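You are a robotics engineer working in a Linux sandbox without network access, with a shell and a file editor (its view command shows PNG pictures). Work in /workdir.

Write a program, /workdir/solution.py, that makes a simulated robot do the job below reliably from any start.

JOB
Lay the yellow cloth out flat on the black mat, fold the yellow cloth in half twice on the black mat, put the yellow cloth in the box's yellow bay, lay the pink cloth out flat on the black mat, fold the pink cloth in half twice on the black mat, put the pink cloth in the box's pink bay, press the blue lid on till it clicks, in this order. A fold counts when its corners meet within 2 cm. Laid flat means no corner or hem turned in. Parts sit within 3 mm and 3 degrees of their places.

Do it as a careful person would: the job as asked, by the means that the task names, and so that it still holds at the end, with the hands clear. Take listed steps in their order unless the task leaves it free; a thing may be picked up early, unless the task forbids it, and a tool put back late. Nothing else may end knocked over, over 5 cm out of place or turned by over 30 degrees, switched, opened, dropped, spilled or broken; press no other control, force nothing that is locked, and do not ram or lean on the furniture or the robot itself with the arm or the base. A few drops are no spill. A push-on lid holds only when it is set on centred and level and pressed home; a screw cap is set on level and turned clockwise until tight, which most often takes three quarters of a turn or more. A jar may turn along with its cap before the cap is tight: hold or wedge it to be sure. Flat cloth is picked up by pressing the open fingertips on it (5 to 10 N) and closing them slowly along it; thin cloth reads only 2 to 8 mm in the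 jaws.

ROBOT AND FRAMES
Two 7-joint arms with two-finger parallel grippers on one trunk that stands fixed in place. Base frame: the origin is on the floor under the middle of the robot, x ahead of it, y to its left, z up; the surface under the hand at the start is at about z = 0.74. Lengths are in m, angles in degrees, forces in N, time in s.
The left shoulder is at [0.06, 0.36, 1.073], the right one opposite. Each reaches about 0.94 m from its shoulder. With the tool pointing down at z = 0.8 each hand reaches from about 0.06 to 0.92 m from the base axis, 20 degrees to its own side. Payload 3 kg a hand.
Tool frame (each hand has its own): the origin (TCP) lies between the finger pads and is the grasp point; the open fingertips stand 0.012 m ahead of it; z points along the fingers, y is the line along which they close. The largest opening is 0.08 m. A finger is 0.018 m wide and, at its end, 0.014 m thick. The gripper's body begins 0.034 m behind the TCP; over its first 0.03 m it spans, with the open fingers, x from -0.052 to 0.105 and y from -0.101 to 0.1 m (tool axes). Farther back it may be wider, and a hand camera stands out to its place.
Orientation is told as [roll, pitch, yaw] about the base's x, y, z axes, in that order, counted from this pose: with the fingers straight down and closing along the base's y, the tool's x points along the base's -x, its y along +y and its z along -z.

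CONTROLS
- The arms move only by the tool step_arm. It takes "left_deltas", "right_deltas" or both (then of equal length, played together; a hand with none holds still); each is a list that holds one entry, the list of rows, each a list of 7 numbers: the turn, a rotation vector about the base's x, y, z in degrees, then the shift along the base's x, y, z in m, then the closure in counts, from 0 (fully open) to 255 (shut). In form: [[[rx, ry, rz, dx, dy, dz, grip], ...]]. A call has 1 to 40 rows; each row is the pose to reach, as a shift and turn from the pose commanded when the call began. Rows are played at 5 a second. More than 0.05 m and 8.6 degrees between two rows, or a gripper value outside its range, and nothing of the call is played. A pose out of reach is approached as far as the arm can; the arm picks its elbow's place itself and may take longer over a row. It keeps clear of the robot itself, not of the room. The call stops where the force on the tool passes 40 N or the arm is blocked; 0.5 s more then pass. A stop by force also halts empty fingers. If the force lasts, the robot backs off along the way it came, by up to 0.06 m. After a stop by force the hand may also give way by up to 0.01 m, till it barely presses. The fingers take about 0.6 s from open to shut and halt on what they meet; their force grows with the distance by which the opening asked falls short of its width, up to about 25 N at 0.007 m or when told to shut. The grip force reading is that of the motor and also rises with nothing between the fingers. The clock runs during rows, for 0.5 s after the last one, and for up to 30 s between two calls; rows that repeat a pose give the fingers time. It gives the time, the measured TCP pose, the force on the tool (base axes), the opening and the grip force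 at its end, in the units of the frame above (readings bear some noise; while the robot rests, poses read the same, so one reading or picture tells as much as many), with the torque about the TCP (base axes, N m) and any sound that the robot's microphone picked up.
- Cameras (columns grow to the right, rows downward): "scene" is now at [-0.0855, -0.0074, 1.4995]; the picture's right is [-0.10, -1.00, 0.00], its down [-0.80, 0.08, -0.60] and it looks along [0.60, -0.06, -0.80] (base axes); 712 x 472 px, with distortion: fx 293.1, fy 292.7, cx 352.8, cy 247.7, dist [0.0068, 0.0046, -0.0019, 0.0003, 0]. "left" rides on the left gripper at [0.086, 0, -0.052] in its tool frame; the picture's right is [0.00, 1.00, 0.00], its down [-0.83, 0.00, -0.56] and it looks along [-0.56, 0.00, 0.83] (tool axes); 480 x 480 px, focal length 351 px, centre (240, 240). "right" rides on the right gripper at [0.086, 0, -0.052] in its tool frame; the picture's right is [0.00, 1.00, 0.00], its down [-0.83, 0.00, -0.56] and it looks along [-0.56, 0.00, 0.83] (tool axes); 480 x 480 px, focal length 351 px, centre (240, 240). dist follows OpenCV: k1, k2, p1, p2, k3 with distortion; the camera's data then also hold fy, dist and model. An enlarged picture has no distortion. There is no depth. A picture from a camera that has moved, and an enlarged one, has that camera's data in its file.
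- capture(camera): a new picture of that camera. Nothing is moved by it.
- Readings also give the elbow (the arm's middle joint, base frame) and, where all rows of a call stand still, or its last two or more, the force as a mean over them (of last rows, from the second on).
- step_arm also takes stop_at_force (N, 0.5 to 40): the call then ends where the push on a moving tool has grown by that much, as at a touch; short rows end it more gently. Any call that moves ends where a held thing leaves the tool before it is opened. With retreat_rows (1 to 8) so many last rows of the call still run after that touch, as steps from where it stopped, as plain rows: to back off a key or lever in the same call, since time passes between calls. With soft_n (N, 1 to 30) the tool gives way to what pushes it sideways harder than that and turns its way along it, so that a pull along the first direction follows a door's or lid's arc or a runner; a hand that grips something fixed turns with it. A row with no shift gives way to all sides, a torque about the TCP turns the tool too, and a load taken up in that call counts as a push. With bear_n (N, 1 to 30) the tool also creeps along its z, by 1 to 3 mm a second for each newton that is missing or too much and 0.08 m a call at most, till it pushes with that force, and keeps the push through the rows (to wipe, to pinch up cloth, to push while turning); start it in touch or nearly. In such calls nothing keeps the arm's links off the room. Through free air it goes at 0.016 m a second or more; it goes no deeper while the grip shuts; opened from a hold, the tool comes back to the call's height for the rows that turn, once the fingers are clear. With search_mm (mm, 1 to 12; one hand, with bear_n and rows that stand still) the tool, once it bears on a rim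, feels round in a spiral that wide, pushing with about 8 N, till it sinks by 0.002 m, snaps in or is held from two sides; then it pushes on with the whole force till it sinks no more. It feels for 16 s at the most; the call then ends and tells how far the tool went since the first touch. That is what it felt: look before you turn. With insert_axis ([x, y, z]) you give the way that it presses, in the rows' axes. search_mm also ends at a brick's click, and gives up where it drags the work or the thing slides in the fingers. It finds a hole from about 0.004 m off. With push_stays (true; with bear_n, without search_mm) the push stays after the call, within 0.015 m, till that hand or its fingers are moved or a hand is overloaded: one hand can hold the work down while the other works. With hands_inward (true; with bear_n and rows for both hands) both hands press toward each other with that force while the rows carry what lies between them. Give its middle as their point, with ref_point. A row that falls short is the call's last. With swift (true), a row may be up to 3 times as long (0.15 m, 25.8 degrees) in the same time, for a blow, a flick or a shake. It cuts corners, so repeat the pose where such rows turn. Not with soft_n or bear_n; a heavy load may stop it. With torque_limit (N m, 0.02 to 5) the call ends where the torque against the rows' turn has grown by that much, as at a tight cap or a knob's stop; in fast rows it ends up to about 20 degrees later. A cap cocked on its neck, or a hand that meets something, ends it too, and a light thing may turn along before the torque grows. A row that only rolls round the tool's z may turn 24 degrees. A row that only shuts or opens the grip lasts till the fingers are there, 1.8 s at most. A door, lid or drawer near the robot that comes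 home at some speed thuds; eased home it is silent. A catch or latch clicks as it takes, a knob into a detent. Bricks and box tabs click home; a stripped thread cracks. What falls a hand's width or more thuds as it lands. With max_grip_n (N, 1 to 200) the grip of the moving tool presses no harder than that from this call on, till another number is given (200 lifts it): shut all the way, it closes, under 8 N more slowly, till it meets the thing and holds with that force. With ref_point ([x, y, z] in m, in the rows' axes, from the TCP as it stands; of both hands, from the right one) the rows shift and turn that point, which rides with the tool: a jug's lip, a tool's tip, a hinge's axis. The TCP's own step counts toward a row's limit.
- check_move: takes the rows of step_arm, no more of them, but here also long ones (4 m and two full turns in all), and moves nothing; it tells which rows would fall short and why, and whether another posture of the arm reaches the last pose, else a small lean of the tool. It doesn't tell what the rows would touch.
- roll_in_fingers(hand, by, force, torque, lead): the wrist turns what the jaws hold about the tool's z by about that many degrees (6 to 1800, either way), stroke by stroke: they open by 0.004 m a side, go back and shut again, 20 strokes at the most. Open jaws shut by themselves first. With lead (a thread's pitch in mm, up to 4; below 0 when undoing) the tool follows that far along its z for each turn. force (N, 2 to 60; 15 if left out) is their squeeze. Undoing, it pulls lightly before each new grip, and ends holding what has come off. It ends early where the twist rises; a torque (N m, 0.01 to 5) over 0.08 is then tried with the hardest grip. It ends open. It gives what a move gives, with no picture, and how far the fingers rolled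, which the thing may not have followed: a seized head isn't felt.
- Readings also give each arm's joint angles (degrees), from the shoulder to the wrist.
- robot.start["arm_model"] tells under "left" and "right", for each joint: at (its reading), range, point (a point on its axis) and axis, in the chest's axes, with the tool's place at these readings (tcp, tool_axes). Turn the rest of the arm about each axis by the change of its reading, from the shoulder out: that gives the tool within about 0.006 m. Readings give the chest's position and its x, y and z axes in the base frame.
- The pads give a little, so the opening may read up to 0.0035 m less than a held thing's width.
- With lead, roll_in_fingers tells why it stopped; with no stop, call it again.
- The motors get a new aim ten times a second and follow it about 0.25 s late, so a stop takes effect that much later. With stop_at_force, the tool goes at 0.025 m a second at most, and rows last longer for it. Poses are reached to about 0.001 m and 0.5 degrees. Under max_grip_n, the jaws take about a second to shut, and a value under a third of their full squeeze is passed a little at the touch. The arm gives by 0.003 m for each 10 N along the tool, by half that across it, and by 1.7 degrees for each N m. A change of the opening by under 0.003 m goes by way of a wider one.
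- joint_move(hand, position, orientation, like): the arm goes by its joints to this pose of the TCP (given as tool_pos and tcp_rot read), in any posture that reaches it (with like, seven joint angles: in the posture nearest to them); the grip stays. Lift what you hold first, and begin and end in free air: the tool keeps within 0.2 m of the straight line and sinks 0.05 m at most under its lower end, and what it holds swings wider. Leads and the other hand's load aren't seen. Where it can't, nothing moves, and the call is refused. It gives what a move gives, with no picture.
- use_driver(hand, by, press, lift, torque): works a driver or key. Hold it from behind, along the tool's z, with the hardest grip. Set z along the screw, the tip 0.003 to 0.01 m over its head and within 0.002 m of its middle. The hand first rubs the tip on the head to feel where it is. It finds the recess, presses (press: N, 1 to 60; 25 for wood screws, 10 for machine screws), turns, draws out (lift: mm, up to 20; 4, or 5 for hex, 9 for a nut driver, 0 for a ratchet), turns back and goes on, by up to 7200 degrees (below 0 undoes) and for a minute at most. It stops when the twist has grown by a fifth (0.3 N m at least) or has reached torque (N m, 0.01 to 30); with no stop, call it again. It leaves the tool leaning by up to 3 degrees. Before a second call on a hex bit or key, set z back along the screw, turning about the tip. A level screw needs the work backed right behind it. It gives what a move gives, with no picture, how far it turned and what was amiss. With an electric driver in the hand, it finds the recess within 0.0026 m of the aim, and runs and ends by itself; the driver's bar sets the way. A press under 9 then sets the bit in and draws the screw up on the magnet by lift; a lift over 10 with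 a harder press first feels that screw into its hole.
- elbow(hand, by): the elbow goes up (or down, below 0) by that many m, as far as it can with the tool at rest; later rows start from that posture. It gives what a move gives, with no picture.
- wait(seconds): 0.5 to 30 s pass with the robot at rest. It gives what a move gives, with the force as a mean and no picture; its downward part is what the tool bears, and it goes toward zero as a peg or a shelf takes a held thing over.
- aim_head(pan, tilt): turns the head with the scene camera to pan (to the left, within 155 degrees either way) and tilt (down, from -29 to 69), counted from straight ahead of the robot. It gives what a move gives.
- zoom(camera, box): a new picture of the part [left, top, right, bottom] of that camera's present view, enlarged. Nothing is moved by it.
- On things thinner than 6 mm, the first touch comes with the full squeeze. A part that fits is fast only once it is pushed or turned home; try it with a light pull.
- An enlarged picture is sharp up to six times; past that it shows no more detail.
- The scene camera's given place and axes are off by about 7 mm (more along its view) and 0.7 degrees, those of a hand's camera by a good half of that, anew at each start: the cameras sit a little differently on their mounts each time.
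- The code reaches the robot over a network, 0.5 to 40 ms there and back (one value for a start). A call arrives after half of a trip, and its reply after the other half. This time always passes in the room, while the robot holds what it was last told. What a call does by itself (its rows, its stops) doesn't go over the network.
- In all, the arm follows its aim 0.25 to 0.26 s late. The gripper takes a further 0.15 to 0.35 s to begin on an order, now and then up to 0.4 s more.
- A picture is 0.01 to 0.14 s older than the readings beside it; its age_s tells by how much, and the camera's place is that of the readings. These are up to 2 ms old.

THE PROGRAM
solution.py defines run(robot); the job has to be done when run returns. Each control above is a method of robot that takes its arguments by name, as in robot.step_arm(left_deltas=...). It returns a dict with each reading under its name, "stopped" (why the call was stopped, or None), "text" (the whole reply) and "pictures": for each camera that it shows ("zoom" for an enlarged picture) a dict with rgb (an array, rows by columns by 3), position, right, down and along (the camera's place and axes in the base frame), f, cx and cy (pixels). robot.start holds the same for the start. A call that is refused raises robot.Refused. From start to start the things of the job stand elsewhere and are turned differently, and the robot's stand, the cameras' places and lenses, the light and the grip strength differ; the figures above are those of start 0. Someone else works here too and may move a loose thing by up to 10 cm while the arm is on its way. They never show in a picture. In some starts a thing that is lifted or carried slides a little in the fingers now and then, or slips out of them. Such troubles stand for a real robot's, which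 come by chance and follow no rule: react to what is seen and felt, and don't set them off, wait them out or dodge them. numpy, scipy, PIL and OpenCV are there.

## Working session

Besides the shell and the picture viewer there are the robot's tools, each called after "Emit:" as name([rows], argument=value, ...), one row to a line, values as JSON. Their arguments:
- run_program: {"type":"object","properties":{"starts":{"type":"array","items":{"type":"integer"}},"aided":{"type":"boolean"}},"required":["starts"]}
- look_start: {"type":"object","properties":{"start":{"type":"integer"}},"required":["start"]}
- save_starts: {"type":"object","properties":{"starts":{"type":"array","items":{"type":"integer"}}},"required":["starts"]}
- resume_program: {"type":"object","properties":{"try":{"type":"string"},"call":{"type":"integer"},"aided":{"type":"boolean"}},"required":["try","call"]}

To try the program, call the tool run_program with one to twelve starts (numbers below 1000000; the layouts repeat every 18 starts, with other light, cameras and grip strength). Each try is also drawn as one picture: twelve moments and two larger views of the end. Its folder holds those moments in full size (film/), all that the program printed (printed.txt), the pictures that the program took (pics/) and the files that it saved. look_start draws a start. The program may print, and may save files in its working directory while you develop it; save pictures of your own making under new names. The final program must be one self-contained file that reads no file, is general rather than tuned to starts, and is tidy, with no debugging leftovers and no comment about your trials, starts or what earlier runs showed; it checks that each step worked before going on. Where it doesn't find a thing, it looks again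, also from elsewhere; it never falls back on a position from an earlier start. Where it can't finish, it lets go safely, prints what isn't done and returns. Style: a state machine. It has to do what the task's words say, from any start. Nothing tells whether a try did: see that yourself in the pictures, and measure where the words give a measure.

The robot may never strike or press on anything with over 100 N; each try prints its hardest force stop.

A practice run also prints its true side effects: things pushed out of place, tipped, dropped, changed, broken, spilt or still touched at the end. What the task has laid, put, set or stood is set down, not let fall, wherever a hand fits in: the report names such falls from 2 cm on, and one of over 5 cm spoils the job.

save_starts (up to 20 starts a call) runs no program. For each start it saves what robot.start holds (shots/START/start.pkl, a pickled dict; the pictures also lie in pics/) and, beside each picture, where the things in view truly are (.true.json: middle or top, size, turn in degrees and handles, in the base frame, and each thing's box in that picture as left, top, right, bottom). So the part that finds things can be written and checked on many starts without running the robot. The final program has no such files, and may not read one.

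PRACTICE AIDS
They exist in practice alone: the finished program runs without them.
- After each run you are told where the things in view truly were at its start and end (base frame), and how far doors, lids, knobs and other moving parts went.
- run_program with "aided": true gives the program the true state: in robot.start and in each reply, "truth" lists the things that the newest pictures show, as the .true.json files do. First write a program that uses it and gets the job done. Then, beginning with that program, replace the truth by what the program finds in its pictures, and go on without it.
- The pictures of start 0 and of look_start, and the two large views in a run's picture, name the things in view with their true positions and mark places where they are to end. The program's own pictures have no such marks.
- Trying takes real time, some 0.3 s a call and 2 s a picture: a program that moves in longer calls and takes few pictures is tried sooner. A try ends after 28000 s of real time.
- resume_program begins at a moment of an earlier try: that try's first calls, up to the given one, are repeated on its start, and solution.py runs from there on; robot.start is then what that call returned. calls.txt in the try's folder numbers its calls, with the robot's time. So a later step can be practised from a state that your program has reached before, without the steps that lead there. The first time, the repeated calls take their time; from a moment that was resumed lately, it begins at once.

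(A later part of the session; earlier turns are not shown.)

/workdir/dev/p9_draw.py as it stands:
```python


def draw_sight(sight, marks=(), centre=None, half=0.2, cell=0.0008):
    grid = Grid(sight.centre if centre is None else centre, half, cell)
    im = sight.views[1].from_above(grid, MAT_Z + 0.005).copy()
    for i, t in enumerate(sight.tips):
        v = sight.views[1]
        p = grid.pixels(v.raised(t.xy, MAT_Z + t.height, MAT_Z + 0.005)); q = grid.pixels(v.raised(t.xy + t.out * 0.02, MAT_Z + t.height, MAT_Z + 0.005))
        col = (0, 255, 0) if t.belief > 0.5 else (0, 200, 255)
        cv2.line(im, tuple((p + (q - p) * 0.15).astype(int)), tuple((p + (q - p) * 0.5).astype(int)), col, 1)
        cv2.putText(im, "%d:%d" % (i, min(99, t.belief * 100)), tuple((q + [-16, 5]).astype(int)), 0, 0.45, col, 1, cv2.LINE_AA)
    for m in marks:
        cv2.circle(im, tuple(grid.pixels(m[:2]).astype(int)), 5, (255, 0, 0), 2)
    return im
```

```bash
cd /workdir; ls dev runs; cat dev/mk.sh; cat dev/p1_core.py
```

```text
dev:
e1.py
e2.py
e3.py
e4.py
e5.py
lib.py
load.py
m.png
m0.png
m1.png
m2.png
mk.sh
mont.py
p0_dev.py
p1_core.py
p2_cloth.py
p4_plan.py
p9_draw.py
t1.py
t2.py
t3.py
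xlib.py

runs:
002_start1
003_start1
004_start1
004_start2
004_start3
004_start4
005_start1
005_start3
006_start2
006_start3
007_start16
007_start3
007_start4
007_start5
#!/bin/bash
cd /workdir/dev
cat $(ls p[1-7]_*.py) p0_dev.py p9_draw.py > lib.py
if [ -n "$1" ]; then cat lib.py $1 > ../solution.py; else cat lib.py p8_run.py > ../solution.py; fi
python3 -m py_compile ../solution.py
"""Flatten, fold and box two cloths with a two-armed robot, then press the lid on."""
import copy
import functools
import itertools
import math

import cv2
import numpy as np
from scipy import ndimage, optimize
from scipy.spatial.transform import Rotation

HANDS = ("left", "right")
SIDE = {"left": 1.0, "right": -1.0}
SHOULDER = {"left": np.array([0.06, 0.36, 1.073]), "right": np.array([0.06, -0.36, 1.073])}
TOOL_DOWN = np.diag([-1.0, 1.0, -1.0])
CAMERA_PLACE = np.array([0.086, 0.0, -0.052])
CAMERA_LEAN = math.atan2(0.56, 0.83)
TIP = 0.012
OPEN = 0.08
TABLE_Z = 0.74
MAT_Z = 0.742
MAT_SIZE = 0.33


# ---------------------------------------------------------------- geometry

def unit(v):
    v = np.asarray(v, float)
    return v / max(np.linalg.norm(v), 1e-12)


def dist(a, b):
    return float(np.linalg.norm(np.asarray(a, float) - np.asarray(b, float)))


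def perp(v):
    return np.array([-v[1], v[0]])


def cross(a, b):
    return a[..., 0] * b[..., 1] - a[..., 1] * b[..., 0]


def heading(v):
    return math.degrees(math.atan2(v[1], v[0]))


def direction(degrees):
    return np.array([math.cos(math.radians(degrees)), math.sin(math.radians(degrees))])


def wrap(angle, period=360.0, about=0.0):
    """The angle, shifted by whole periods to lie nearest to `about`."""
    return (angle - about + period / 2) % period - period / 2 + about


def pose(xy, z, yaw=0.0, pitch=0.0, roll=0.0):
    """A tool pose as x, y, z, roll, pitch, yaw."""
    return np.array([xy[0], xy[1], z, roll, pitch, yaw], float)


def tool_axes(p):
    return Rotation.from_euler("xyz", p[3:], degrees=True).as_matrix() @ TOOL_DOWN


def aimed(eye, target, yaw=0.0):
    """The tool pose that puts the hand camera at `eye`, looking at `target`."""
    d = Rotation.from_euler("z", -yaw, degrees=True).apply(unit(np.subtract(target, eye)))
    roll = math.asin(np.clip(d[1] / math.cos(CAMERA_LEAN), -1, 1))
    pitch = math.atan2(math.tan(CAMERA_LEAN), math.cos(roll)) - math.atan2(d[0], -d[2])
    p = pose(eye, eye[2], yaw, math.degrees(pitch), math.degrees(roll))
    p[:3] -= tool_axes(p) @ CAMERA_PLACE
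    return p


def stretch_of_arm(hand, p):
    """Distance from the shoulder to the wrist at a tool pose; the arm is straight at 0.719 m."""
    z = tool_axes(p)[:, 2]
    flange = p[:3] - 0.207 * z
    back = SHOULDER[hand] - flange
    return dist(flange + 0.088 * unit(back - z * (back @ z)), SHOULDER[hand])


# ---------------------------------------------------------------- arms

class Arms:
    """Both arms, driven through absolute tool poses."""

    def __init__(self, robot):
        self.robot = robot
        self.reply = robot.start
        self.aim = {h: np.zeros(6) for h in HANDS}
        self.gap = {}
        for h in HANDS:
            self.aim[h] = self.measured(h)
            self.gap[h] = OPEN if self.width(h) > 0.07 else 0.0

    def measured(self, hand):
        p = np.array([*self.reply[hand + "_tool_pos"], *self.reply[hand + "_tcp_rot"]], float)
        p[5] = wrap(p[5], about=self.aim[hand][5])
        return p

    def force(self, hand):
        return np.array(self.reply[hand + "_contact_force"], float)

    def width(self, hand):
        return self.reply[hand + "_grip_width"]

    def _deltas(self, hand, poses, gaps):
        start = self.aim[hand]
        undo = tool_axes(start).T
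        rows = []
        for p, gap in zip(poses, gaps):
            turn = Rotation.from_matrix(tool_axes(p) @ undo).as_rotvec(degrees=True)
            closure = int(round(255 * (1 - np.clip(gap / OPEN, 0, 1))))
            rows.append([*map(float, turn), *map(float, p[:3] - start[:3]), closure])
        return [rows]

    def play(self, rows, gaps=None, **options):
        """Play equally long lists of poses; False if the robot stopped short."""
        count = len(next(iter(rows.values())))
        gaps = {h: (gaps or {}).get(h, [self.gap[h]] * count) for h in rows}
        first = 0
        while first < count:
            last = first + 1
            while (last < min(count, first + 40)
                   and all(abs(rows[h][last][5] - self.aim[h][5]) < 160 for h in rows)):
                last += 1
            deltas = {h + "_deltas": self._deltas(h, rows[h][first:last], gaps[h][first:last]) for h in rows}
            self.reply = self.robot.step_arm(**deltas, **options)
            stopped = bool(self.reply["stopped"]) or "out of reach" in self.reply["text"]
            trace("step", self, options)  # DEV
            for h in rows:
                self.aim[h] = np.array(rows[h][last - 1], float)
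                self.gap[h] = gaps[h][last - 1]
                found = self.measured(h)
                astray = dist(found[:3], self.aim[h][:3]) > 0.012 or np.abs(found - self.aim[h])[3:].max() > 4
                if stopped or astray or "bear_n" in options:
                    self.aim[h] = found
            if stopped:
                return False
            first = last
        return True

    def rows_through(self, ways, step, turn):
        """Rows that lead the hands, in step with each other, through their way points."""
        rows = {h: [] for h in ways}
        at = {h: self.aim[h] for h in ways}
        for goals in zip(*ways.values()):
            goals = dict(zip(ways, goals))
            count = max(max(dist(goals[h][:3], at[h][:3]) / step, dist(goals[h][3:], at[h][3:]) / turn)
                        for h in ways)
            count = max(1, math.ceil(count))
            for h in ways:
                rows[h] += [at[h] + (goals[h] - at[h]) * (i + 1) / count for i in range(count)]
            at = goals
        return rows

    def move(self, ways, step=0.045, turn=8.0, rest=0, **options):
        ways = {h: np.atleast_2d(w) for h, w in ways.items()}
        rows = self.rows_through(ways, step, turn)
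        return self.play({h: r + [r[-1]] * rest for h, r in rows.items()}, **options)

    def travel(self, ways, rest=1):
        """A quick move through free air."""
        return self.move(ways, step=0.085, turn=16.0, rest=rest, swift=True)

    def shifted(self, hand, dx=0.0, dy=0.0, dz=0.0):
        return self.aim[hand] + [dx, dy, dz, 0, 0, 0]

    def set_gap(self, gaps, **options):
        return self.play({h: [self.aim[h]] for h in gaps}, {h: [g] for h, g in gaps.items()}, **options)


# ---------------------------------------------------------------- cameras

class View:
    """A picture together with its camera, corrected by the mount's calibrated error."""

    def __init__(self, camera, picture, error):
        self.camera = camera
        self.rgb = np.ascontiguousarray(picture["rgb"], np.uint8)
        self.focal = np.array([picture["f"], picture.get("fy", picture["f"])], float)
        self.centre = np.array([picture["cx"], picture["cy"]], float) - 0.5
        self.lens = np.array(picture.get("dist", np.zeros(5)), float)
        self.given_eye = np.array(picture["position"], float)
        self.given_axes = np.column_stack([picture["right"], picture["down"], picture["along"]])
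        self.correct(error)

    def correct(self, error):
        self.eye = self.given_eye + self.given_axes @ error[:3]
        self.axes = self.given_axes @ Rotation.from_rotvec(error[3:]).as_matrix()

    def pixels(self, points):
        local = (np.asarray(points, float) - self.eye) @ self.axes
        depth = np.maximum(local[..., 2], 1e-6)
        x, y = local[..., 0] / depth, local[..., 1] / depth
        if self.lens.any():
            k1, k2, p1, p2, k3 = self.lens
            r2 = np.minimum(x * x + y * y, 4.0)
            k = 1 + r2 * (k1 + r2 * (k2 + r2 * k3))
            x, y = (x * k + 2 * p1 * x * y + p2 * (r2 + 2 * x * x),
                    y * k + p1 * (r2 + 2 * y * y) + 2 * p2 * x * y)
        return np.stack([x, y], -1) * self.focal + self.centre

    def on_plane(self, pixels, z):
        """Where the rays through these pixels meet the level plane at height z."""
        flat = (np.asarray(pixels, float).reshape(-1, 2) - self.centre) / self.focal
        if self.lens.any():
            flat = cv2.undistortPoints(flat[:, None], np.eye(3), self.lens)[:, 0]
        rays = np.column_stack([flat, np.ones(len(flat))]) @ self.axes.T
        return self.eye[:2] + rays[:, :2] * ((z - self.eye[2]) / rays[:, 2:])

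    def sample(self, xy, z):
        """The colours seen at an array of points on the level plane at height z."""
        points = np.concatenate([xy, np.broadcast_to(z, xy.shape[:-1])[..., None]], -1)
        where = self.pixels(points).astype(np.float32)
        return cv2.remap(self.rgb, where[..., 0], where[..., 1], cv2.INTER_LINEAR)

    def from_above(self, grid, z, image=None):
        """The picture (or an image of its size) redrawn on a map of the level plane at height z."""
        image = self.rgb if image is None else image
        if self.lens.any():
            where = self.pixels(with_height(grid.points, z)).astype(np.float32)
            return cv2.remap(image, where[..., 0], where[..., 1], cv2.INTER_LINEAR)
        to_world = np.column_stack([[0, -grid.cell, 0], [-grid.cell, 0, 0], [*grid.origin, z] - self.eye])
        lens = np.array([[self.focal[0], 0, self.centre[0]], [0, self.focal[1], self.centre[1]], [0, 0, 1]])
        return cv2.warpPerspective(image, lens @ self.axes.T @ to_world, (grid.size, grid.size),
                                   flags=cv2.INTER_LINEAR | cv2.WARP_INVERSE_MAP)

    def raised(self, xy, z_from, z_to):
        """Points seen on one level plane, moved along their rays to another."""
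        return self.eye[:2] + (xy - self.eye[:2]) * (self.eye[2] - z_to) / (self.eye[2] - z_from)


class Grid:
    """A square map of the table: rows run toward the robot, columns to its right."""

    def __init__(self, centre, half, cell):
        self.cell = cell
        self.size = int(round(2 * half / cell))
        self.origin = np.asarray(centre[:2], float) + (self.size - 1) * cell / 2

    def points(self):
        return self.xy(np.stack(np.meshgrid(np.arange(self.size), np.arange(self.size)), -1))

    def cells(self, mask):
        return self.xy(np.argwhere(mask)[:, ::-1])

    def xy(self, pixels):
        return self.origin - np.asarray(pixels, float)[..., ::-1] * self.cell

    def pixels(self, xy):
        return ((self.origin - np.asarray(xy, float)) / self.cell)[..., ::-1]

    def read(self, image, xy):
        at = np.clip(np.round(self.pixels(xy)).astype(int), 0, self.size - 1)
        return image[at[..., 1], at[..., 0]]

    def fill(self, polygon):
        image = np.zeros((self.size, self.size), np.uint8)
        cv2.fillPoly(image, [np.round(self.pixels(polygon) * 8).astype(np.int32)], 1, shift=3)
        return image > 0


class Eyes:
    """The three cameras and what is known of their mounting errors."""

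    def __init__(self, robot):
        self.robot = robot
        self.error = {camera: np.zeros(6) for camera in ("scene", *HANDS)}

    def capture(self, camera):
        picture = self.robot.capture(camera=camera)["pictures"][camera]
        return View(camera, picture, self.error[camera])

    def zoom(self, camera, box):
        picture = self.robot.zoom(camera=camera, box=[float(b) for b in box])["pictures"]["zoom"]
        return View(camera, picture, self.error[camera])

    def zoom_on(self, whole, points):
        """An enlarged picture of the part of the view `whole` that holds these points."""
        height, width = whole.rgb.shape[:2]
        pixels = whole.pixels(points)
        low, high = pixels.min(0), pixels.max(0)
        scale = float(np.clip(max((high - low) / [width, height]), 1 / 6, 1.0))
        size = np.array([width, height]) * scale
        corner = np.clip((low + high - size) / 2, 0, [width, height] - size)
        return self.zoom(whole.camera, [*corner, *(corner + size)])

    def sharpen(self, whole, mask, factor=3):
        """A hand camera's view at a finer scale, pieced together from enlargements of the masked part."""
        fine = copy.copy(whole)
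        fine.rgb = cv2.resize(whole.rgb, None, fx=factor, fy=factor, interpolation=cv2.INTER_CUBIC)
        fine.focal, fine.centre = whole.focal * factor, (whole.centre + 0.5) * factor - 0.5
        size = len(mask) // factor
        wanted = cv2.dilate(mask.astype(np.uint8), disc(4)) > 0
        starts = []
        for used in (np.flatnonzero(wanted.any(0)), np.flatnonzero(wanted.any(1))):
            low, span = used[0], used[-1] + 1 - used[0]
            count = math.ceil(span / size)
            row = low + (span - count * size) // 2 + size * np.arange(count)
            starts.append(np.clip(row, 0, len(mask) - size))
        for left, top in itertools.product(*starts):
            if mask[top:top + size, left:left + size].any():
                tile = self.zoom(whole.camera, [left, top, left + size, top + size])
                target = fine.rgb[top * factor:(top + size) * factor, left * factor:(left + size) * factor]
                piece = cv2.resize(tile.rgb, target.shape[1::-1]).astype(np.float32)
                target[:] = np.clip(piece * (target.mean((0, 1)) / piece.mean((0, 1))), 0, 255)
        return fine


class Rectangle:
    """A level rectangle: its middle, the heading of its first axis and its two side lengths."""

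    def __init__(self, centre, yaw, size):
        self.centre = np.array(centre, float)
        self.yaw = float(yaw)
        self.size = np.array(size, float)

    @property
    def axes(self):
        return np.array([direction(self.yaw), direction(self.yaw + 90)])

    def at(self, local):
        return self.centre + np.asarray(local, float) @ self.axes

    def local(self, xy):
        return (np.asarray(xy, float) - self.centre) @ self.axes.T

    def corners(self, grow=0.0):
        return self.at(np.array([[1, 1], [-1, 1], [-1, -1], [1, -1]]) * (self.size / 2 + grow))

    def outside(self, xy):
        """How far points lie outside (below 0: inside) the rectangle."""
        return (np.abs(self.local(xy)) - self.size / 2).max(-1)

    @staticmethod
    def around(points, yaw_near=0.0):
        """The smallest rectangle round the points, its first axis within 45 degrees of yaw_near."""
        angle = cv2.minAreaRect((np.asarray(points) * 1000).astype(np.float32))[2]
        box = Rectangle((0, 0), wrap(angle, 90, yaw_near), (0, 0))
        local = box.local(points)
        low, high = local.min(0), local.max(0)
        return Rectangle(box.at((low + high) / 2), box.yaw, high - low)


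def with_height(xy, z):
    xy = np.asarray(xy, float)
    return np.concatenate([xy, np.full(xy.shape[:-1] + (1,), z)], -1)


def disc(radius):
    return cv2.getStructuringElement(cv2.MORPH_ELLIPSE, (2 * radius + 1, 2 * radius + 1))


def opened(mask, radius):
    return cv2.morphologyEx(mask.astype(np.uint8), cv2.MORPH_OPEN, disc(radius)) > 0


def closed(mask, radius):
    return cv2.morphologyEx(mask.astype(np.uint8), cv2.MORPH_CLOSE, disc(radius)) > 0


def blobs(mask, least=1):
    """The connected parts of a mask with at least so many pixels, the largest first."""
    count, labels, stats, _ = cv2.connectedComponentsWithStats(mask.astype(np.uint8))
    order = sorted(range(1, count), key=lambda i: -stats[i, cv2.CC_STAT_AREA])
    return [labels == i for i in order if stats[i, cv2.CC_STAT_AREA] >= least]


def colour_mask(rgb, colour):
    hsv = cv2.cvtColor(cv2.GaussianBlur(rgb, (3, 3), 0), cv2.COLOR_RGB2HSV).astype(int)
    hue, saturation, value = hsv[..., 0] * 2, hsv[..., 1], hsv[..., 2]
    if colour == "yellow":
        return (hue > 32) & (hue < 72) & (saturation > 115) & (value > 35)
    if colour == "pink":
        return ((hue > 310) | (hue < 12)) & (saturation > 62) & (value > 45)
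    return (hue > 200) & (hue < 240) & (saturation > 125) & (value > 30)


# ---------------------------------------------------------------- the mat and the calibration

def find_mat(view):
    """The dark square on the table, or None."""
    grid = Grid((0.6, 0.0), 0.55, 0.003)
    rgb = view.from_above(grid, MAT_Z)
    value = rgb.max(2).astype(float)
    side = int(MAT_SIZE / grid.cell)
    inner = ndimage.uniform_filter(value, int(side * 0.85))
    rough = np.sqrt(np.maximum(ndimage.uniform_filter(value ** 2, int(side * 0.85)) - inner ** 2, 0))
    ring = (ndimage.uniform_filter(value, side + 16) * (side + 16) ** 2
            - ndimage.uniform_filter(value, side) * side ** 2) / ((side + 16) ** 2 - side ** 2)
    score = (ring - inner - rough) / (ring + 20)
    row, column = np.unravel_index(np.argmax(score), score.shape)
    dark = opened(closed(value < (inner[row, column] + ring[row, column]) / 2, 1), 4)
    for blob in blobs(dark, side * side // 2):
        if blob[row, column]:
            mat = Rectangle.around(grid.points[blob])
            if np.abs(mat.size - MAT_SIZE).max() < 0.03:
                return Rectangle(mat.centre, mat.yaw, (MAT_SIZE, MAT_SIZE))
    return None


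def border_line_pixels(view, line, reach):
    """Pixels on the light line printed along the mat's edge, with the side that each belongs to."""
    found, sides = [], []
    offsets = np.arange(-reach, reach, 0.00025)
    along = np.linspace(-0.9, 0.9, 25) * line.size[0] / 2
    for side in range(4):
        out = direction(line.yaw + 90 * side)
        points = (line.centre + out * (line.size[0] / 2 + offsets)[None, :, None]
                  + perp(out) * along[:, None, None])
        profiles = np.mean([view.sample(points + perp(out) * s, MAT_Z).astype(float).min(2)
                            for s in (-0.002, 0.0, 0.002)], 0)
        profiles = ndimage.gaussian_filter1d(profiles, 2.0, axis=1)
        ridge = profiles[:, 16:-16] - np.maximum(profiles[:, :-32], profiles[:, 32:])
        for profile, strength, row in zip(profiles, ridge, points):
            k = int(np.argmax(strength)) + 16
            ground = max(profile[k - 16], profile[k + 16])
            if profile[k] > 1.25 * ground + 6 and min(profile[k - 16], profile[k + 16]) > 0.6 * ground:
                weight = np.maximum(profile[k - 12:k + 13] - (profile[k] + ground) / 2, 0)
                found.append(weight @ row[k - 12:k + 13] / weight.sum())
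                sides.append(side)
    return view.pixels(with_height(np.reshape(found, (-1, 2)), MAT_Z)), np.array(sides, int)


def calibrate(eyes, views, mat):
    """Fit the cameras' mounting errors and the mat's place to its printed line in several views."""
    cameras = list(eyes.error)
    spread = np.concatenate([[0.007] * 3 + [0.012] * 3 if c == "scene" else [0.004] * 3 + [0.007] * 3
                             for c in cameras])

    def unpack(x):
        for view in views:
            k = 4 + 6 * cameras.index(view.camera)
            view.correct(x[k:k + 6])
        return Rectangle(x[:2], math.degrees(x[2]), (x[3], x[3]))

    def misfit(x, seen):
        line = unpack(x)
        outward = np.array([direction(line.yaw + 90 * side) for side in range(4)])
        parts = [(((view.on_plane(pixels, MAT_Z) - line.centre) * outward[sides]).sum(1) - x[3] / 2) / 0.001
                 for view, (pixels, sides) in zip(views, seen) if len(sides)]
        return np.concatenate(parts + [x[4:] / spread])

    x = np.concatenate([mat.centre, [math.radians(mat.yaw), MAT_SIZE - 0.02], *eyes.error.values()])
    for reach in (0.055, 0.010):
        line = unpack(x)
        seen = [border_line_pixels(view, line, reach) for view in views]
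        if sum(len(sides) for _, sides in seen) < 40 * len(views):
            return None
        x = optimize.least_squares(misfit, x, args=(seen,), loss="soft_l1", x_scale=0.001).x
    trace("calib", x, misfit(x, seen), [len(s) for _, s in seen])  # DEV
    line = unpack(x)
    for i, camera in enumerate(cameras):
        eyes.error[camera] = x[4 + 6 * i:10 + 6 * i]
    return Rectangle(line.centre, line.yaw, (MAT_SIZE, MAT_SIZE))
```

```bash
cd /workdir; cat dev/p2_cloth.py dev/p4_plan.py dev/p0_dev.py dev/p9_draw.py dev/load.py dev/mont.py
```

```text
# ---------------------------------------------------------------- seeing a cloth

def cloth_mask(view, colour, cell):
    """The cloth in a picture whose pixels are `cell` wide; thin marks of its colour are left out."""
    mask = colour_mask(view.rgb, colour)
    cores = blobs(opened(mask, max(2, round(0.011 / cell))))
    if not cores:
        return None
    chroma = np.ptp(cv2.GaussianBlur(view.rgb, (3, 3), 0), axis=2)
    reach = max(2, round(0.002 / cell))
    rim = cv2.erode(mask.astype(np.uint8), disc(reach)) == 0
    mask &= ~(rim & (chroma < 0.45 * cv2.dilate(chroma, disc(reach))))
    return max(blobs(opened(mask, 1), cores[0].sum() // 2) or cores, key=lambda blob: (blob & cores[0]).sum())


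def outline(mask, grid, spacing=0.001):
    """The mask's outer edge as evenly spaced points, anticlockwise seen from above."""
    edge = max(cv2.findContours(mask.astype(np.uint8), cv2.RETR_EXTERNAL, cv2.CHAIN_APPROX_NONE)[0], key=len)
    points = ndimage.gaussian_filter1d(grid.xy(edge[:, 0]), 1.0, axis=0, mode="wrap")
    if cross(points, np.roll(points, -1, 0)).sum() < 0:
        points = points[::-1]
    points = np.vstack([points, points[:1]])
    length = np.concatenate([[0], np.cumsum(np.linalg.norm(np.diff(points, axis=0), axis=1))])
    at = np.arange(0, length[-1], spacing)
    return np.column_stack([np.interp(at, length, points[:, k]) for k in range(2)])


def inner_angles(points, arm):
    """The angle inside an anticlockwise outline at each point, between chords `arm` points long."""
    ahead, behind = np.roll(points, -arm, 0) - points, np.roll(points, arm, 0) - points
    return np.degrees(np.arctan2(cross(ahead, behind), (ahead * behind).sum(1))) % 360


def fit_line(points):
    """Middle, direction (from first to last point) and scatter of the best line through the points."""
    middle = points.mean(0)
    _, spread, axes = np.linalg.svd(points - middle, full_matrices=False)
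    return middle, axes[0] * np.sign(axes[0] @ (points[-1] - points[0])), spread[1] / math.sqrt(len(points))


class Tip:
    """A point where the cloth's outline juts out: a real corner, or merely the end of a fold."""

    def __init__(self, xy, height):
        self.xy, self.height = xy, height
        self.out = self.edges = self.signs = None
        self.belief = 0.0


class Sight:
    """A cloth as two views from different places show it."""

    def __init__(self, views, colour):
        self.views, self.colour = views, colour
        self.masks, seen = [], []
        for view in views:
            mask = cloth_mask(view, colour, (view.eye[2] - MAT_Z) / view.focal[0])
            self.masks.append(mask.astype(np.uint8) * 255)
            seen.append(view.on_plane(np.argwhere(mask)[::50, ::-1], MAT_Z))
        low, high = np.vstack(seen).min(0), np.vstack(seen).max(0)
        self.grid = Grid((low + high) / 2, min(max(high - low) / 2, 0.35) + 0.02, 0.0005)
        self.shadows = [v.from_above(self.grid, MAT_Z, m) > 127 for v, m in zip(views, self.masks)]
        self.outlines = [outline(shadow, self.grid) for shadow in self.shadows]
        self.cover = np.zeros_like(self.shadows[0])
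        for height in (0.001, 0.004, 0.008, 0.012, 0.017, 0.023):
            self.cover |= self.slice(self.grid, height)
        self.footprint = self.slice(self.grid, 0.002)
        self.area = self.footprint.sum() * self.grid.cell ** 2
        self.cells = self.grid.cells(self.cover)[::7]
        self.centre = self.cells.mean(0)

    def slice(self, grid, height):
        """Where both views allow cloth at this height over the mat."""
        first, second = (v.from_above(grid, MAT_Z + height, m) > 127 for v, m in zip(self.views, self.masks))
        return first & second

    def height_of(self, index, xy):
        """The height at which a bit of outline, seen at xy on the mat's plane in one view, fits the other."""
        view = self.views[index]
        heights = np.arange(0.0, 0.05, 0.0007)
        misfits = []
        for height in heights:
            grid = Grid(view.raised(xy, MAT_Z, MAT_Z + height), 0.007, 0.0005)
            first, second = (v.from_above(grid, MAT_Z + height, m) for v, m in zip(self.views, self.masks))
            misfits.append(cv2.absdiff(first, second).mean() / 255 + 0.5 * height)
        return heights[np.argmin(misfits)]

    def tips(self):
        found = []
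        for index, points in enumerate(self.outlines):
            angles = (inner_angles(points, 5) + inner_angles(points, 14)) / 2
            for k in np.flatnonzero((angles == ndimage.minimum_filter1d(angles, 21, mode="wrap")) & (angles < 140)):
                found.append((angles[k], index, points[k]))
        tips = []
        for _, index, xy in sorted(found, key=lambda f: f[0]):
            height = self.height_of(index, xy)
            tip = Tip(self.views[index].raised(xy, MAT_Z, MAT_Z + height), height)
            if all(dist(tip.xy, other.xy) > 0.012 for other in tips):
                self.judge(tip)
                tips.append(tip)
        return tips

    def judge(self, tip):
        """Measure the tip's shape, shading and weave, and weigh how likely it is a real corner."""
        looks = [self.examine(index, tip) for index in range(2)]
        tip.edges = [unit(looks[0][0][k] + looks[1][0][k]) for k in range(2)]
        near = self.cells[np.linalg.norm(self.cells - tip.xy, axis=1) < 0.03]
        tip.out = unit(tip.xy - near.mean(0)) if len(near) else -unit(sum(tip.edges))
        tip.signs = {name: np.array([look[1][name] for look in looks]) for name in looks[0][1]}
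        tip.belief = corner_belief(tip)

    def examine(self, index, tip):
        view, z = self.views[index], MAT_Z + tip.height
        points = view.raised(self.outlines[index], MAT_Z, z)
        angles = inner_angles(points, 5)
        k = int(np.argmin(np.linalg.norm(points - tip.xy, axis=1) * 12000 + angles))
        grid = Grid(points[k], 0.04, 0.0005)
        inside = view.from_above(grid, z, self.masks[index]) > 127
        grey = np.log(view.from_above(grid, z).astype(np.float32).sum(2) + 10)
        depth = ndimage.distance_transform_edt(inside) * grid.cell
        core = (depth > 0.0013).astype(np.float32)

        def smooth(sigma):
            return cv2.GaussianBlur(grey * core, (0, 0), sigma) / (cv2.GaussianBlur(core, (0, 0), sigma) + 1e-6)

        weave = np.clip(grey - smooth(3.0), -0.06, 0.06) * core
        creases = np.abs(smooth(2.5) - smooth(7.0)) * (depth > 0.003)
        radius = np.linalg.norm(grid.points - points[k], axis=2)
        frequency = np.fft.fftfreq(grid.size, grid.cell)
        waves = -frequency[:, None] - 1j * frequency[None, :]
        ring = (np.abs(waves) > 1 / 0.0041) & (np.abs(waves) < 1 / 0.0027)

        edges, lines, signs = [], [], {"scatter": [], "agree": [], "dimming": [], "bend": []}
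        for sense in (1, -1):
            arm = points[(k + sense * np.arange(40)) % len(points)]
            lines.append(fit_line(arm[3:13]))
            middle, along, scatter = fit_line(arm[2:24])
            edges.append(along)
            offset = grid.points - middle
            beside = np.exp(-0.5 * ((offset @ along - 0.004) / 0.009) ** 2 - 0.5 * (cross(along, offset) / 0.007) ** 2)
            power = np.abs(np.fft.fft2(weave * beside))[ring] ** 2
            turn = np.angle(waves[ring]) - math.radians(heading(along))
            signs["agree"].append(-(power * np.cos(4 * turn)).sum() / (power.sum() + 1e-9))
            rim, field = beside * (depth > 0.0013) * (depth < 0.003), beside * (depth > 0.006) * (depth < 0.01)
            signs["dimming"].append((grey * field).sum() / (field.sum() + 1e-6) - (grey * rim).sum() / (rim.sum() + 1e-6)
                                    if field.sum() > 1 else 0.0)
            signs["scatter"].append(scatter)
            signs["bend"].append(sense * wrap(heading(arm[-1] - arm[20]) - heading(arm[15] - arm[2])))
        (first, u, _), (second, v, _) = lines
        opening = cross(u, v)
        meeting = first + u * cross(second - first, v) / opening if abs(opening) > 0.2 else points[k] + 0.005
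        signs["bluntness"] = min(np.linalg.norm(points - meeting, axis=1).min(), 0.005)
        signs["angle"] = (heading(edges[1]) - heading(edges[0])) % 360
        signs["point"] = angles[k]
        signs["shift"] = dist(points[k], tip.xy)
        signs["creases"] = np.percentile(creases[(radius < 0.035) & inside], 95) if inside.any() else 0.1
        return edges, signs


def corner_belief(tip):
    s = tip.signs
    score = (1.0 - max(abs(s["angle"].mean() - 90) - 8, 0) / 10 - (s["bluntness"].mean() - 0.0007) / 0.0005
             + 3.0 * s["agree"].mean(0).min() + 1.0 * s["agree"].mean() - 25 * max(s["dimming"].mean(0).max() - 0.03, 0))
    return 1 / (1 + math.exp(-np.clip(score, -20, 20)))


# ---------------------------------------------------------------- where the hands can go

PINCH_GAP = 0.04
PINCH_INSET = 0.022
PINCH_Z = MAT_Z + TIP
FULL_STRETCH = 0.712


def leaned(p, toward, degrees):
    """The pose with its fingers tipped toward a level direction, about the tool point."""
    lean = Rotation.from_rotvec(np.array([toward[1], -toward[0], 0.0]) * degrees, degrees=True)
    angles = (lean * Rotation.from_euler("xyz", p[3:], degrees=True)).as_euler("xyz", degrees=True)
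    return np.array([*p[:3], angles[0], angles[1], wrap(angles[2], about=p[5])])


def within_reach(hand, p):
    """The pose, tipped outward as far as the arm needs to get there."""
    outward = unit(p[:2] - SHOULDER[hand][:2])
    for degrees in range(0, 40, 3):
        tipped = leaned(p, outward, degrees)
        if stretch_of_arm(hand, tipped) < FULL_STRETCH - 0.015:
            break
    return tipped


def can_reach(hand, p):
    turn = SIDE[hand] * (p[5] - heading(p[:2] - SHOULDER[hand][:2]))
    return -195 < turn < 105 and 0.24 < stretch_of_arm(hand, p) < FULL_STRETCH


def spot(p, xs, ys):
    """Points given in the tool's x and y, seen from above."""
    return p[:2] + np.array(list(itertools.product(xs, ys))) @ tool_axes(p)[:2, :2].T


def hands_clear(left, right):
    """Whether the two grippers, wrists and forearms stay apart at these poses."""
    def gripper(p):
        return np.vstack([spot(p, (-0.045, 0.0, 0.032), np.linspace(-0.098, 0.098, 15)),
                          spot(p, np.linspace(0.04, 0.105, 5), (-0.018, 0.018))])

    def forearm(hand, p):
        wrist = p[:2] - 0.2 * tool_axes(p)[:2, 2]
        return wrist + np.linspace(0, 0.3, 12)[:, None] * unit(SHOULDER[hand][:2] - wrist)

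    def nearest(a, b):
        return np.linalg.norm(a[:, None] - b[None], axis=2).min()

    return (nearest(gripper(left), gripper(right)) > 0.02
            and nearest(forearm("left", left), forearm("right", right)) > 0.15)


def along_the_way(ways, count=4):
    """Sample poses between the hands' way points."""
    for k in range(len(next(iter(ways.values()))) - 1):
        for share in np.linspace(0, 1, count + 1)[k > 0:]:
            yield {h: w[k] + (w[k + 1] - w[k]) * share for h, w in ways.items()}


def ways_clear(ways):
    for poses in along_the_way(ways):
        if not all(can_reach(h, p) for h, p in poses.items()):
            return False
        if len(poses) == 2 and not hands_clear(poses["left"], poses["right"]):
            return False
    return True


class Table:
    """What stands on the table, and the moves that it leaves room for."""

    def __init__(self, mat, box):
        self.mat, self.box = mat, box

    def room_for_fingers(self, p, gap=PINCH_GAP):
        half = gap / 2 + 0.03
        return self.box.outside(spot(p, (-0.012, 0.012), (-half, 0.0, half))).min() > 0.006

    def plan_drag(self, grasp, out, hands=HANDS):
        """Lift the cloth with one hand and trail it across the mat: (cost, hand, pinch, hang, laid)."""
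        best = None
        for hand, way_heading, shift in itertools.product(hands, range(-180, 180, 20), (0.0, 0.03, 0.06)):
            way = direction(way_heading)
            middle = self.mat.centre + shift * unit(SHOULDER[hand][:2] - self.mat.centre)
            start, end = middle - 0.22 * way, middle + 0.15 * way
            if self.mat.outside(end) > -0.015 or self.mat.outside(end - 0.31 * way) > 0.01:
                continue
            for flip, swerve in itertools.product((0, 180), (0, -25, 25, -50, 50)):
                yaw = wrap(heading(out) + flip + swerve, about=-SIDE[hand] * 45)
                last_yaw = wrap(yaw + way_heading - heading(out), about=-SIDE[hand] * 45)
                cost = (abs(swerve) / 50 + shift * 5 + 0.6 * abs(abs(wrap(way_heading - 90, 180)) - 25) / 45
                        + abs(yaw) / 600 + abs(last_yaw - yaw) / 600 + abs(last_yaw) / 600)
                if best and cost >= best[0]:
                    continue
                pinch, laid = pose(grasp, PINCH_Z, yaw), pose(end, PINCH_Z + 0.008, last_yaw)
                hang = within_reach(hand, pose(start, 1.09, last_yaw))
                if (self.room_for_fingers(pinch) and self.room_for_fingers(laid)
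                        and all(can_reach(hand, p) for p in (pinch, hang, laid))):
                    best = (cost, hand, pinch, hang, laid)
        return best

    def abreast(self, along, z, span, yaws, offset=(0.0, 0.0)):
        """Both hands side by side over the mat, `along` ahead of its middle and `span` apart."""
        poses = {h: pose(self.mat.at(np.add([along, SIDE[h] * span / 2], offset)), z, yaws[h]) for h in HANDS}
        return poses if z < PINCH_Z + 0.02 else {h: within_reach(h, p) for h, p in poses.items()}

    def plan_spread(self, grasps, outs, body):
        """Lift the cloth by two places and lay it down stretched: (cost, pinches, way, yaws, offset)."""
        line = grasps["left"] - grasps["right"]
        span = np.linalg.norm(line)
        way = 1.0 if cross(line, body - grasps["right"]) > 0 else -1.0
        swing = wrap(self.mat.yaw + 90 - heading(line))
        choices = {}
        for h in HANDS:
            goal = self.mat.yaw + heading([way, SIDE[h]])
            turn = swing + wrap(goal - heading(outs[h]) - swing)
            choices[h] = []
            for flip, swerve, short in itertools.product((0, 180), (0, -15, 15, -35, 35), (0, -30, 30, -60, 60)):
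                last = wrap(goal + 180 + flip + swerve + short, about=-SIDE[h] * 45)
                pinch = pose(grasps[h], PINCH_Z, last - short - turn)
                if can_reach(h, pinch) and self.room_for_fingers(pinch):
                    choices[h].append((abs(swerve) / 50 + abs(short) / 100 + flip / 1000, pinch, last))
        pairs = sorted(itertools.product(*choices.values()), key=lambda pair: pair[0][0] + pair[1][0])
        pairs = [pair for pair in pairs[:400] if hands_clear(pair[0][1], pair[1][1])]
        for pair in pairs[:25]:
            pinches = {h: choice[1] for h, choice in zip(HANDS, pair)}
            yaws = {h: choice[2] for h, choice in zip(HANDS, pair)}
            for offset in ((0.0, 0.0), (-0.012, -0.008), (-0.024, -0.016)):
                stages = [pinches, self.abreast(-0.19 * way, 1.03, span, yaws, offset),
                          self.abreast(0.107 * way, PINCH_Z, max(span, 0.2), yaws, offset)]
                if ways_clear({h: [stage[h] for stage in stages] for h in HANDS}):
                    return pair[0][0] + pair[1][0] + abs(swing) / 200, pinches, way, yaws, offset
        return None


import pickle, time
_T0 = time.time()
_N = [0]
def trace(kind, *a):
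    if kind == "step":
        arms, opt = a; l = arms.reply
        print("   . t=%.1f" % l["time_s"], *["%s %s %s F%s w%.4f g%.0f" % (h[0].upper(), np.round(l[h + "_tool_pos"], 3).tolist(), np.round(l[h + "_tcp_rot"]).astype(int).tolist(), np.round(l[h + "_contact_force"]).astype(int).tolist(), l[h + "_grip_width"], l[h + "_grip_force"]) for h in ("left", "right")], opt or "", ("STOP:" + l["stopped"][:150]) if l["stopped"] else "", *[s[:200] for s in l["text"].split("\n") if s and not s.startswith(("time_s", "left_", "right_", "chest", "head", "left joints", "right joints", "stopped in"))], flush=True)
    elif kind == "calib":
        x, r, n = a
        print("calib mat", np.round(x[:4], 4), "rms %.2f" % np.sqrt(np.mean(np.minimum(r[:-18] ** 2, 4))), n, np.round(x[4:] * 1000, 1).tolist())
    elif kind == "save":
        _N[0] += 1
        name = "%02d_%s" % (_N[0], a[0])
        def plain(o):
            if isinstance(o, View):
                d = dict(o.__dict__); d["rgb"] = cv2.imencode(".png", o.rgb)[1]; return ("View", d)
            if isinstance(o, Rectangle): return ("Rect", dict(o.__dict__))
            if isinstance(o, (list, tuple)): return [plain(i) for i in o]
            if isinstance(o, dict): return {k: plain(v) for k, v in o.items()}
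            return o
        pickle.dump(plain(a[1]), open(name + ".pkl", "wb")); print("saved", name, "real %.0f" % (time.time() - _T0))
    elif kind == "img":
        cv2.imwrite("%02d_%s.jpg" % (_N[0], a[0]), a[1][..., ::-1], [cv2.IMWRITE_JPEG_QUALITY, 92])
    else:
        print(kind, *[np.round(i, 4).tolist() if isinstance(i, (np.ndarray, float)) else i for i in a], flush=True)


def draw_sight(sight, marks=(), centre=None, half=0.2, cell=0.0008):
    grid = Grid(sight.centre if centre is None else centre, half, cell)
    im = sight.views[1].from_above(grid, MAT_Z + 0.005).copy()
    for i, t in enumerate(sight.tips):
        v = sight.views[1]
        p = grid.pixels(v.raised(t.xy, MAT_Z + t.height, MAT_Z + 0.005)); q = grid.pixels(v.raised(t.xy + t.out * 0.02, MAT_Z + t.height, MAT_Z + 0.005))
        col = (0, 255, 0) if t.belief > 0.5 else (0, 200, 255)
        cv2.line(im, tuple((p + (q - p) * 0.15).astype(int)), tuple((p + (q - p) * 0.5).astype(int)), col, 1)
        cv2.putText(im, "%d:%d" % (i, min(99, t.belief * 100)), tuple((q + [-16, 5]).astype(int)), 0, 0.45, col, 1, cv2.LINE_AA)
    for m in marks:
        cv2.circle(im, tuple(grid.pixels(m[:2]).astype(int)), 5, (255, 0, 0), 2)
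    return im
import pickle, cv2, numpy as np
import lib
def load(path):
    def back(o):
        if isinstance(o, tuple) and len(o) == 2 and o[0] == 'View':
            v = lib.View.__new__(lib.View); v.__dict__.update(o[1]); v.rgb = cv2.imdecode(v.rgb, 1); return v
        if isinstance(o, tuple) and len(o) == 2 and o[0] == 'Rect':
            v = lib.Rectangle.__new__(lib.Rectangle); v.__dict__.update(o[1]); return v
        if isinstance(o, (list, tuple)): return [back(i) for i in o]
        if isinstance(o, dict): return {k: back(v) for k, v in o.items()}
        return o
    return back(pickle.load(open(path, 'rb')))
def show(im, name='m'): cv2.imwrite(f'/workdir/dev/{name}.png', im[..., ::-1] if im.ndim == 3 else im)
import sys, cv2, numpy as np, glob, os
def mont(files, out, cols=3, h=480, label=True):
    ims = []
    for f in files:
        im = cv2.imread(f) if isinstance(f, str) else f
        im = cv2.resize(im, (int(im.shape[1] * h / im.shape[0]), h), interpolation=cv2.INTER_AREA)
        if label and isinstance(f, str): cv2.putText(im, os.path.basename(f)[:-4], (4, 16), 0, 0.5, (0, 255, 0), 1)
        ims.append(im)
    rows = [np.hstack(ims[i:i + cols]) for i in range(0, len(ims), cols)]
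    W = max(r.shape[1] for r in rows)
    cv2.imwrite(out, np.vstack([np.pad(r, ((0, 0), (0, W - r.shape[1]), (0, 0))) for r in rows]))
if __name__ == '__main__':
    mont(sys.argv[3:], '/workdir/dev/m.png', int(sys.argv[1]), int(sys.argv[2]))
```

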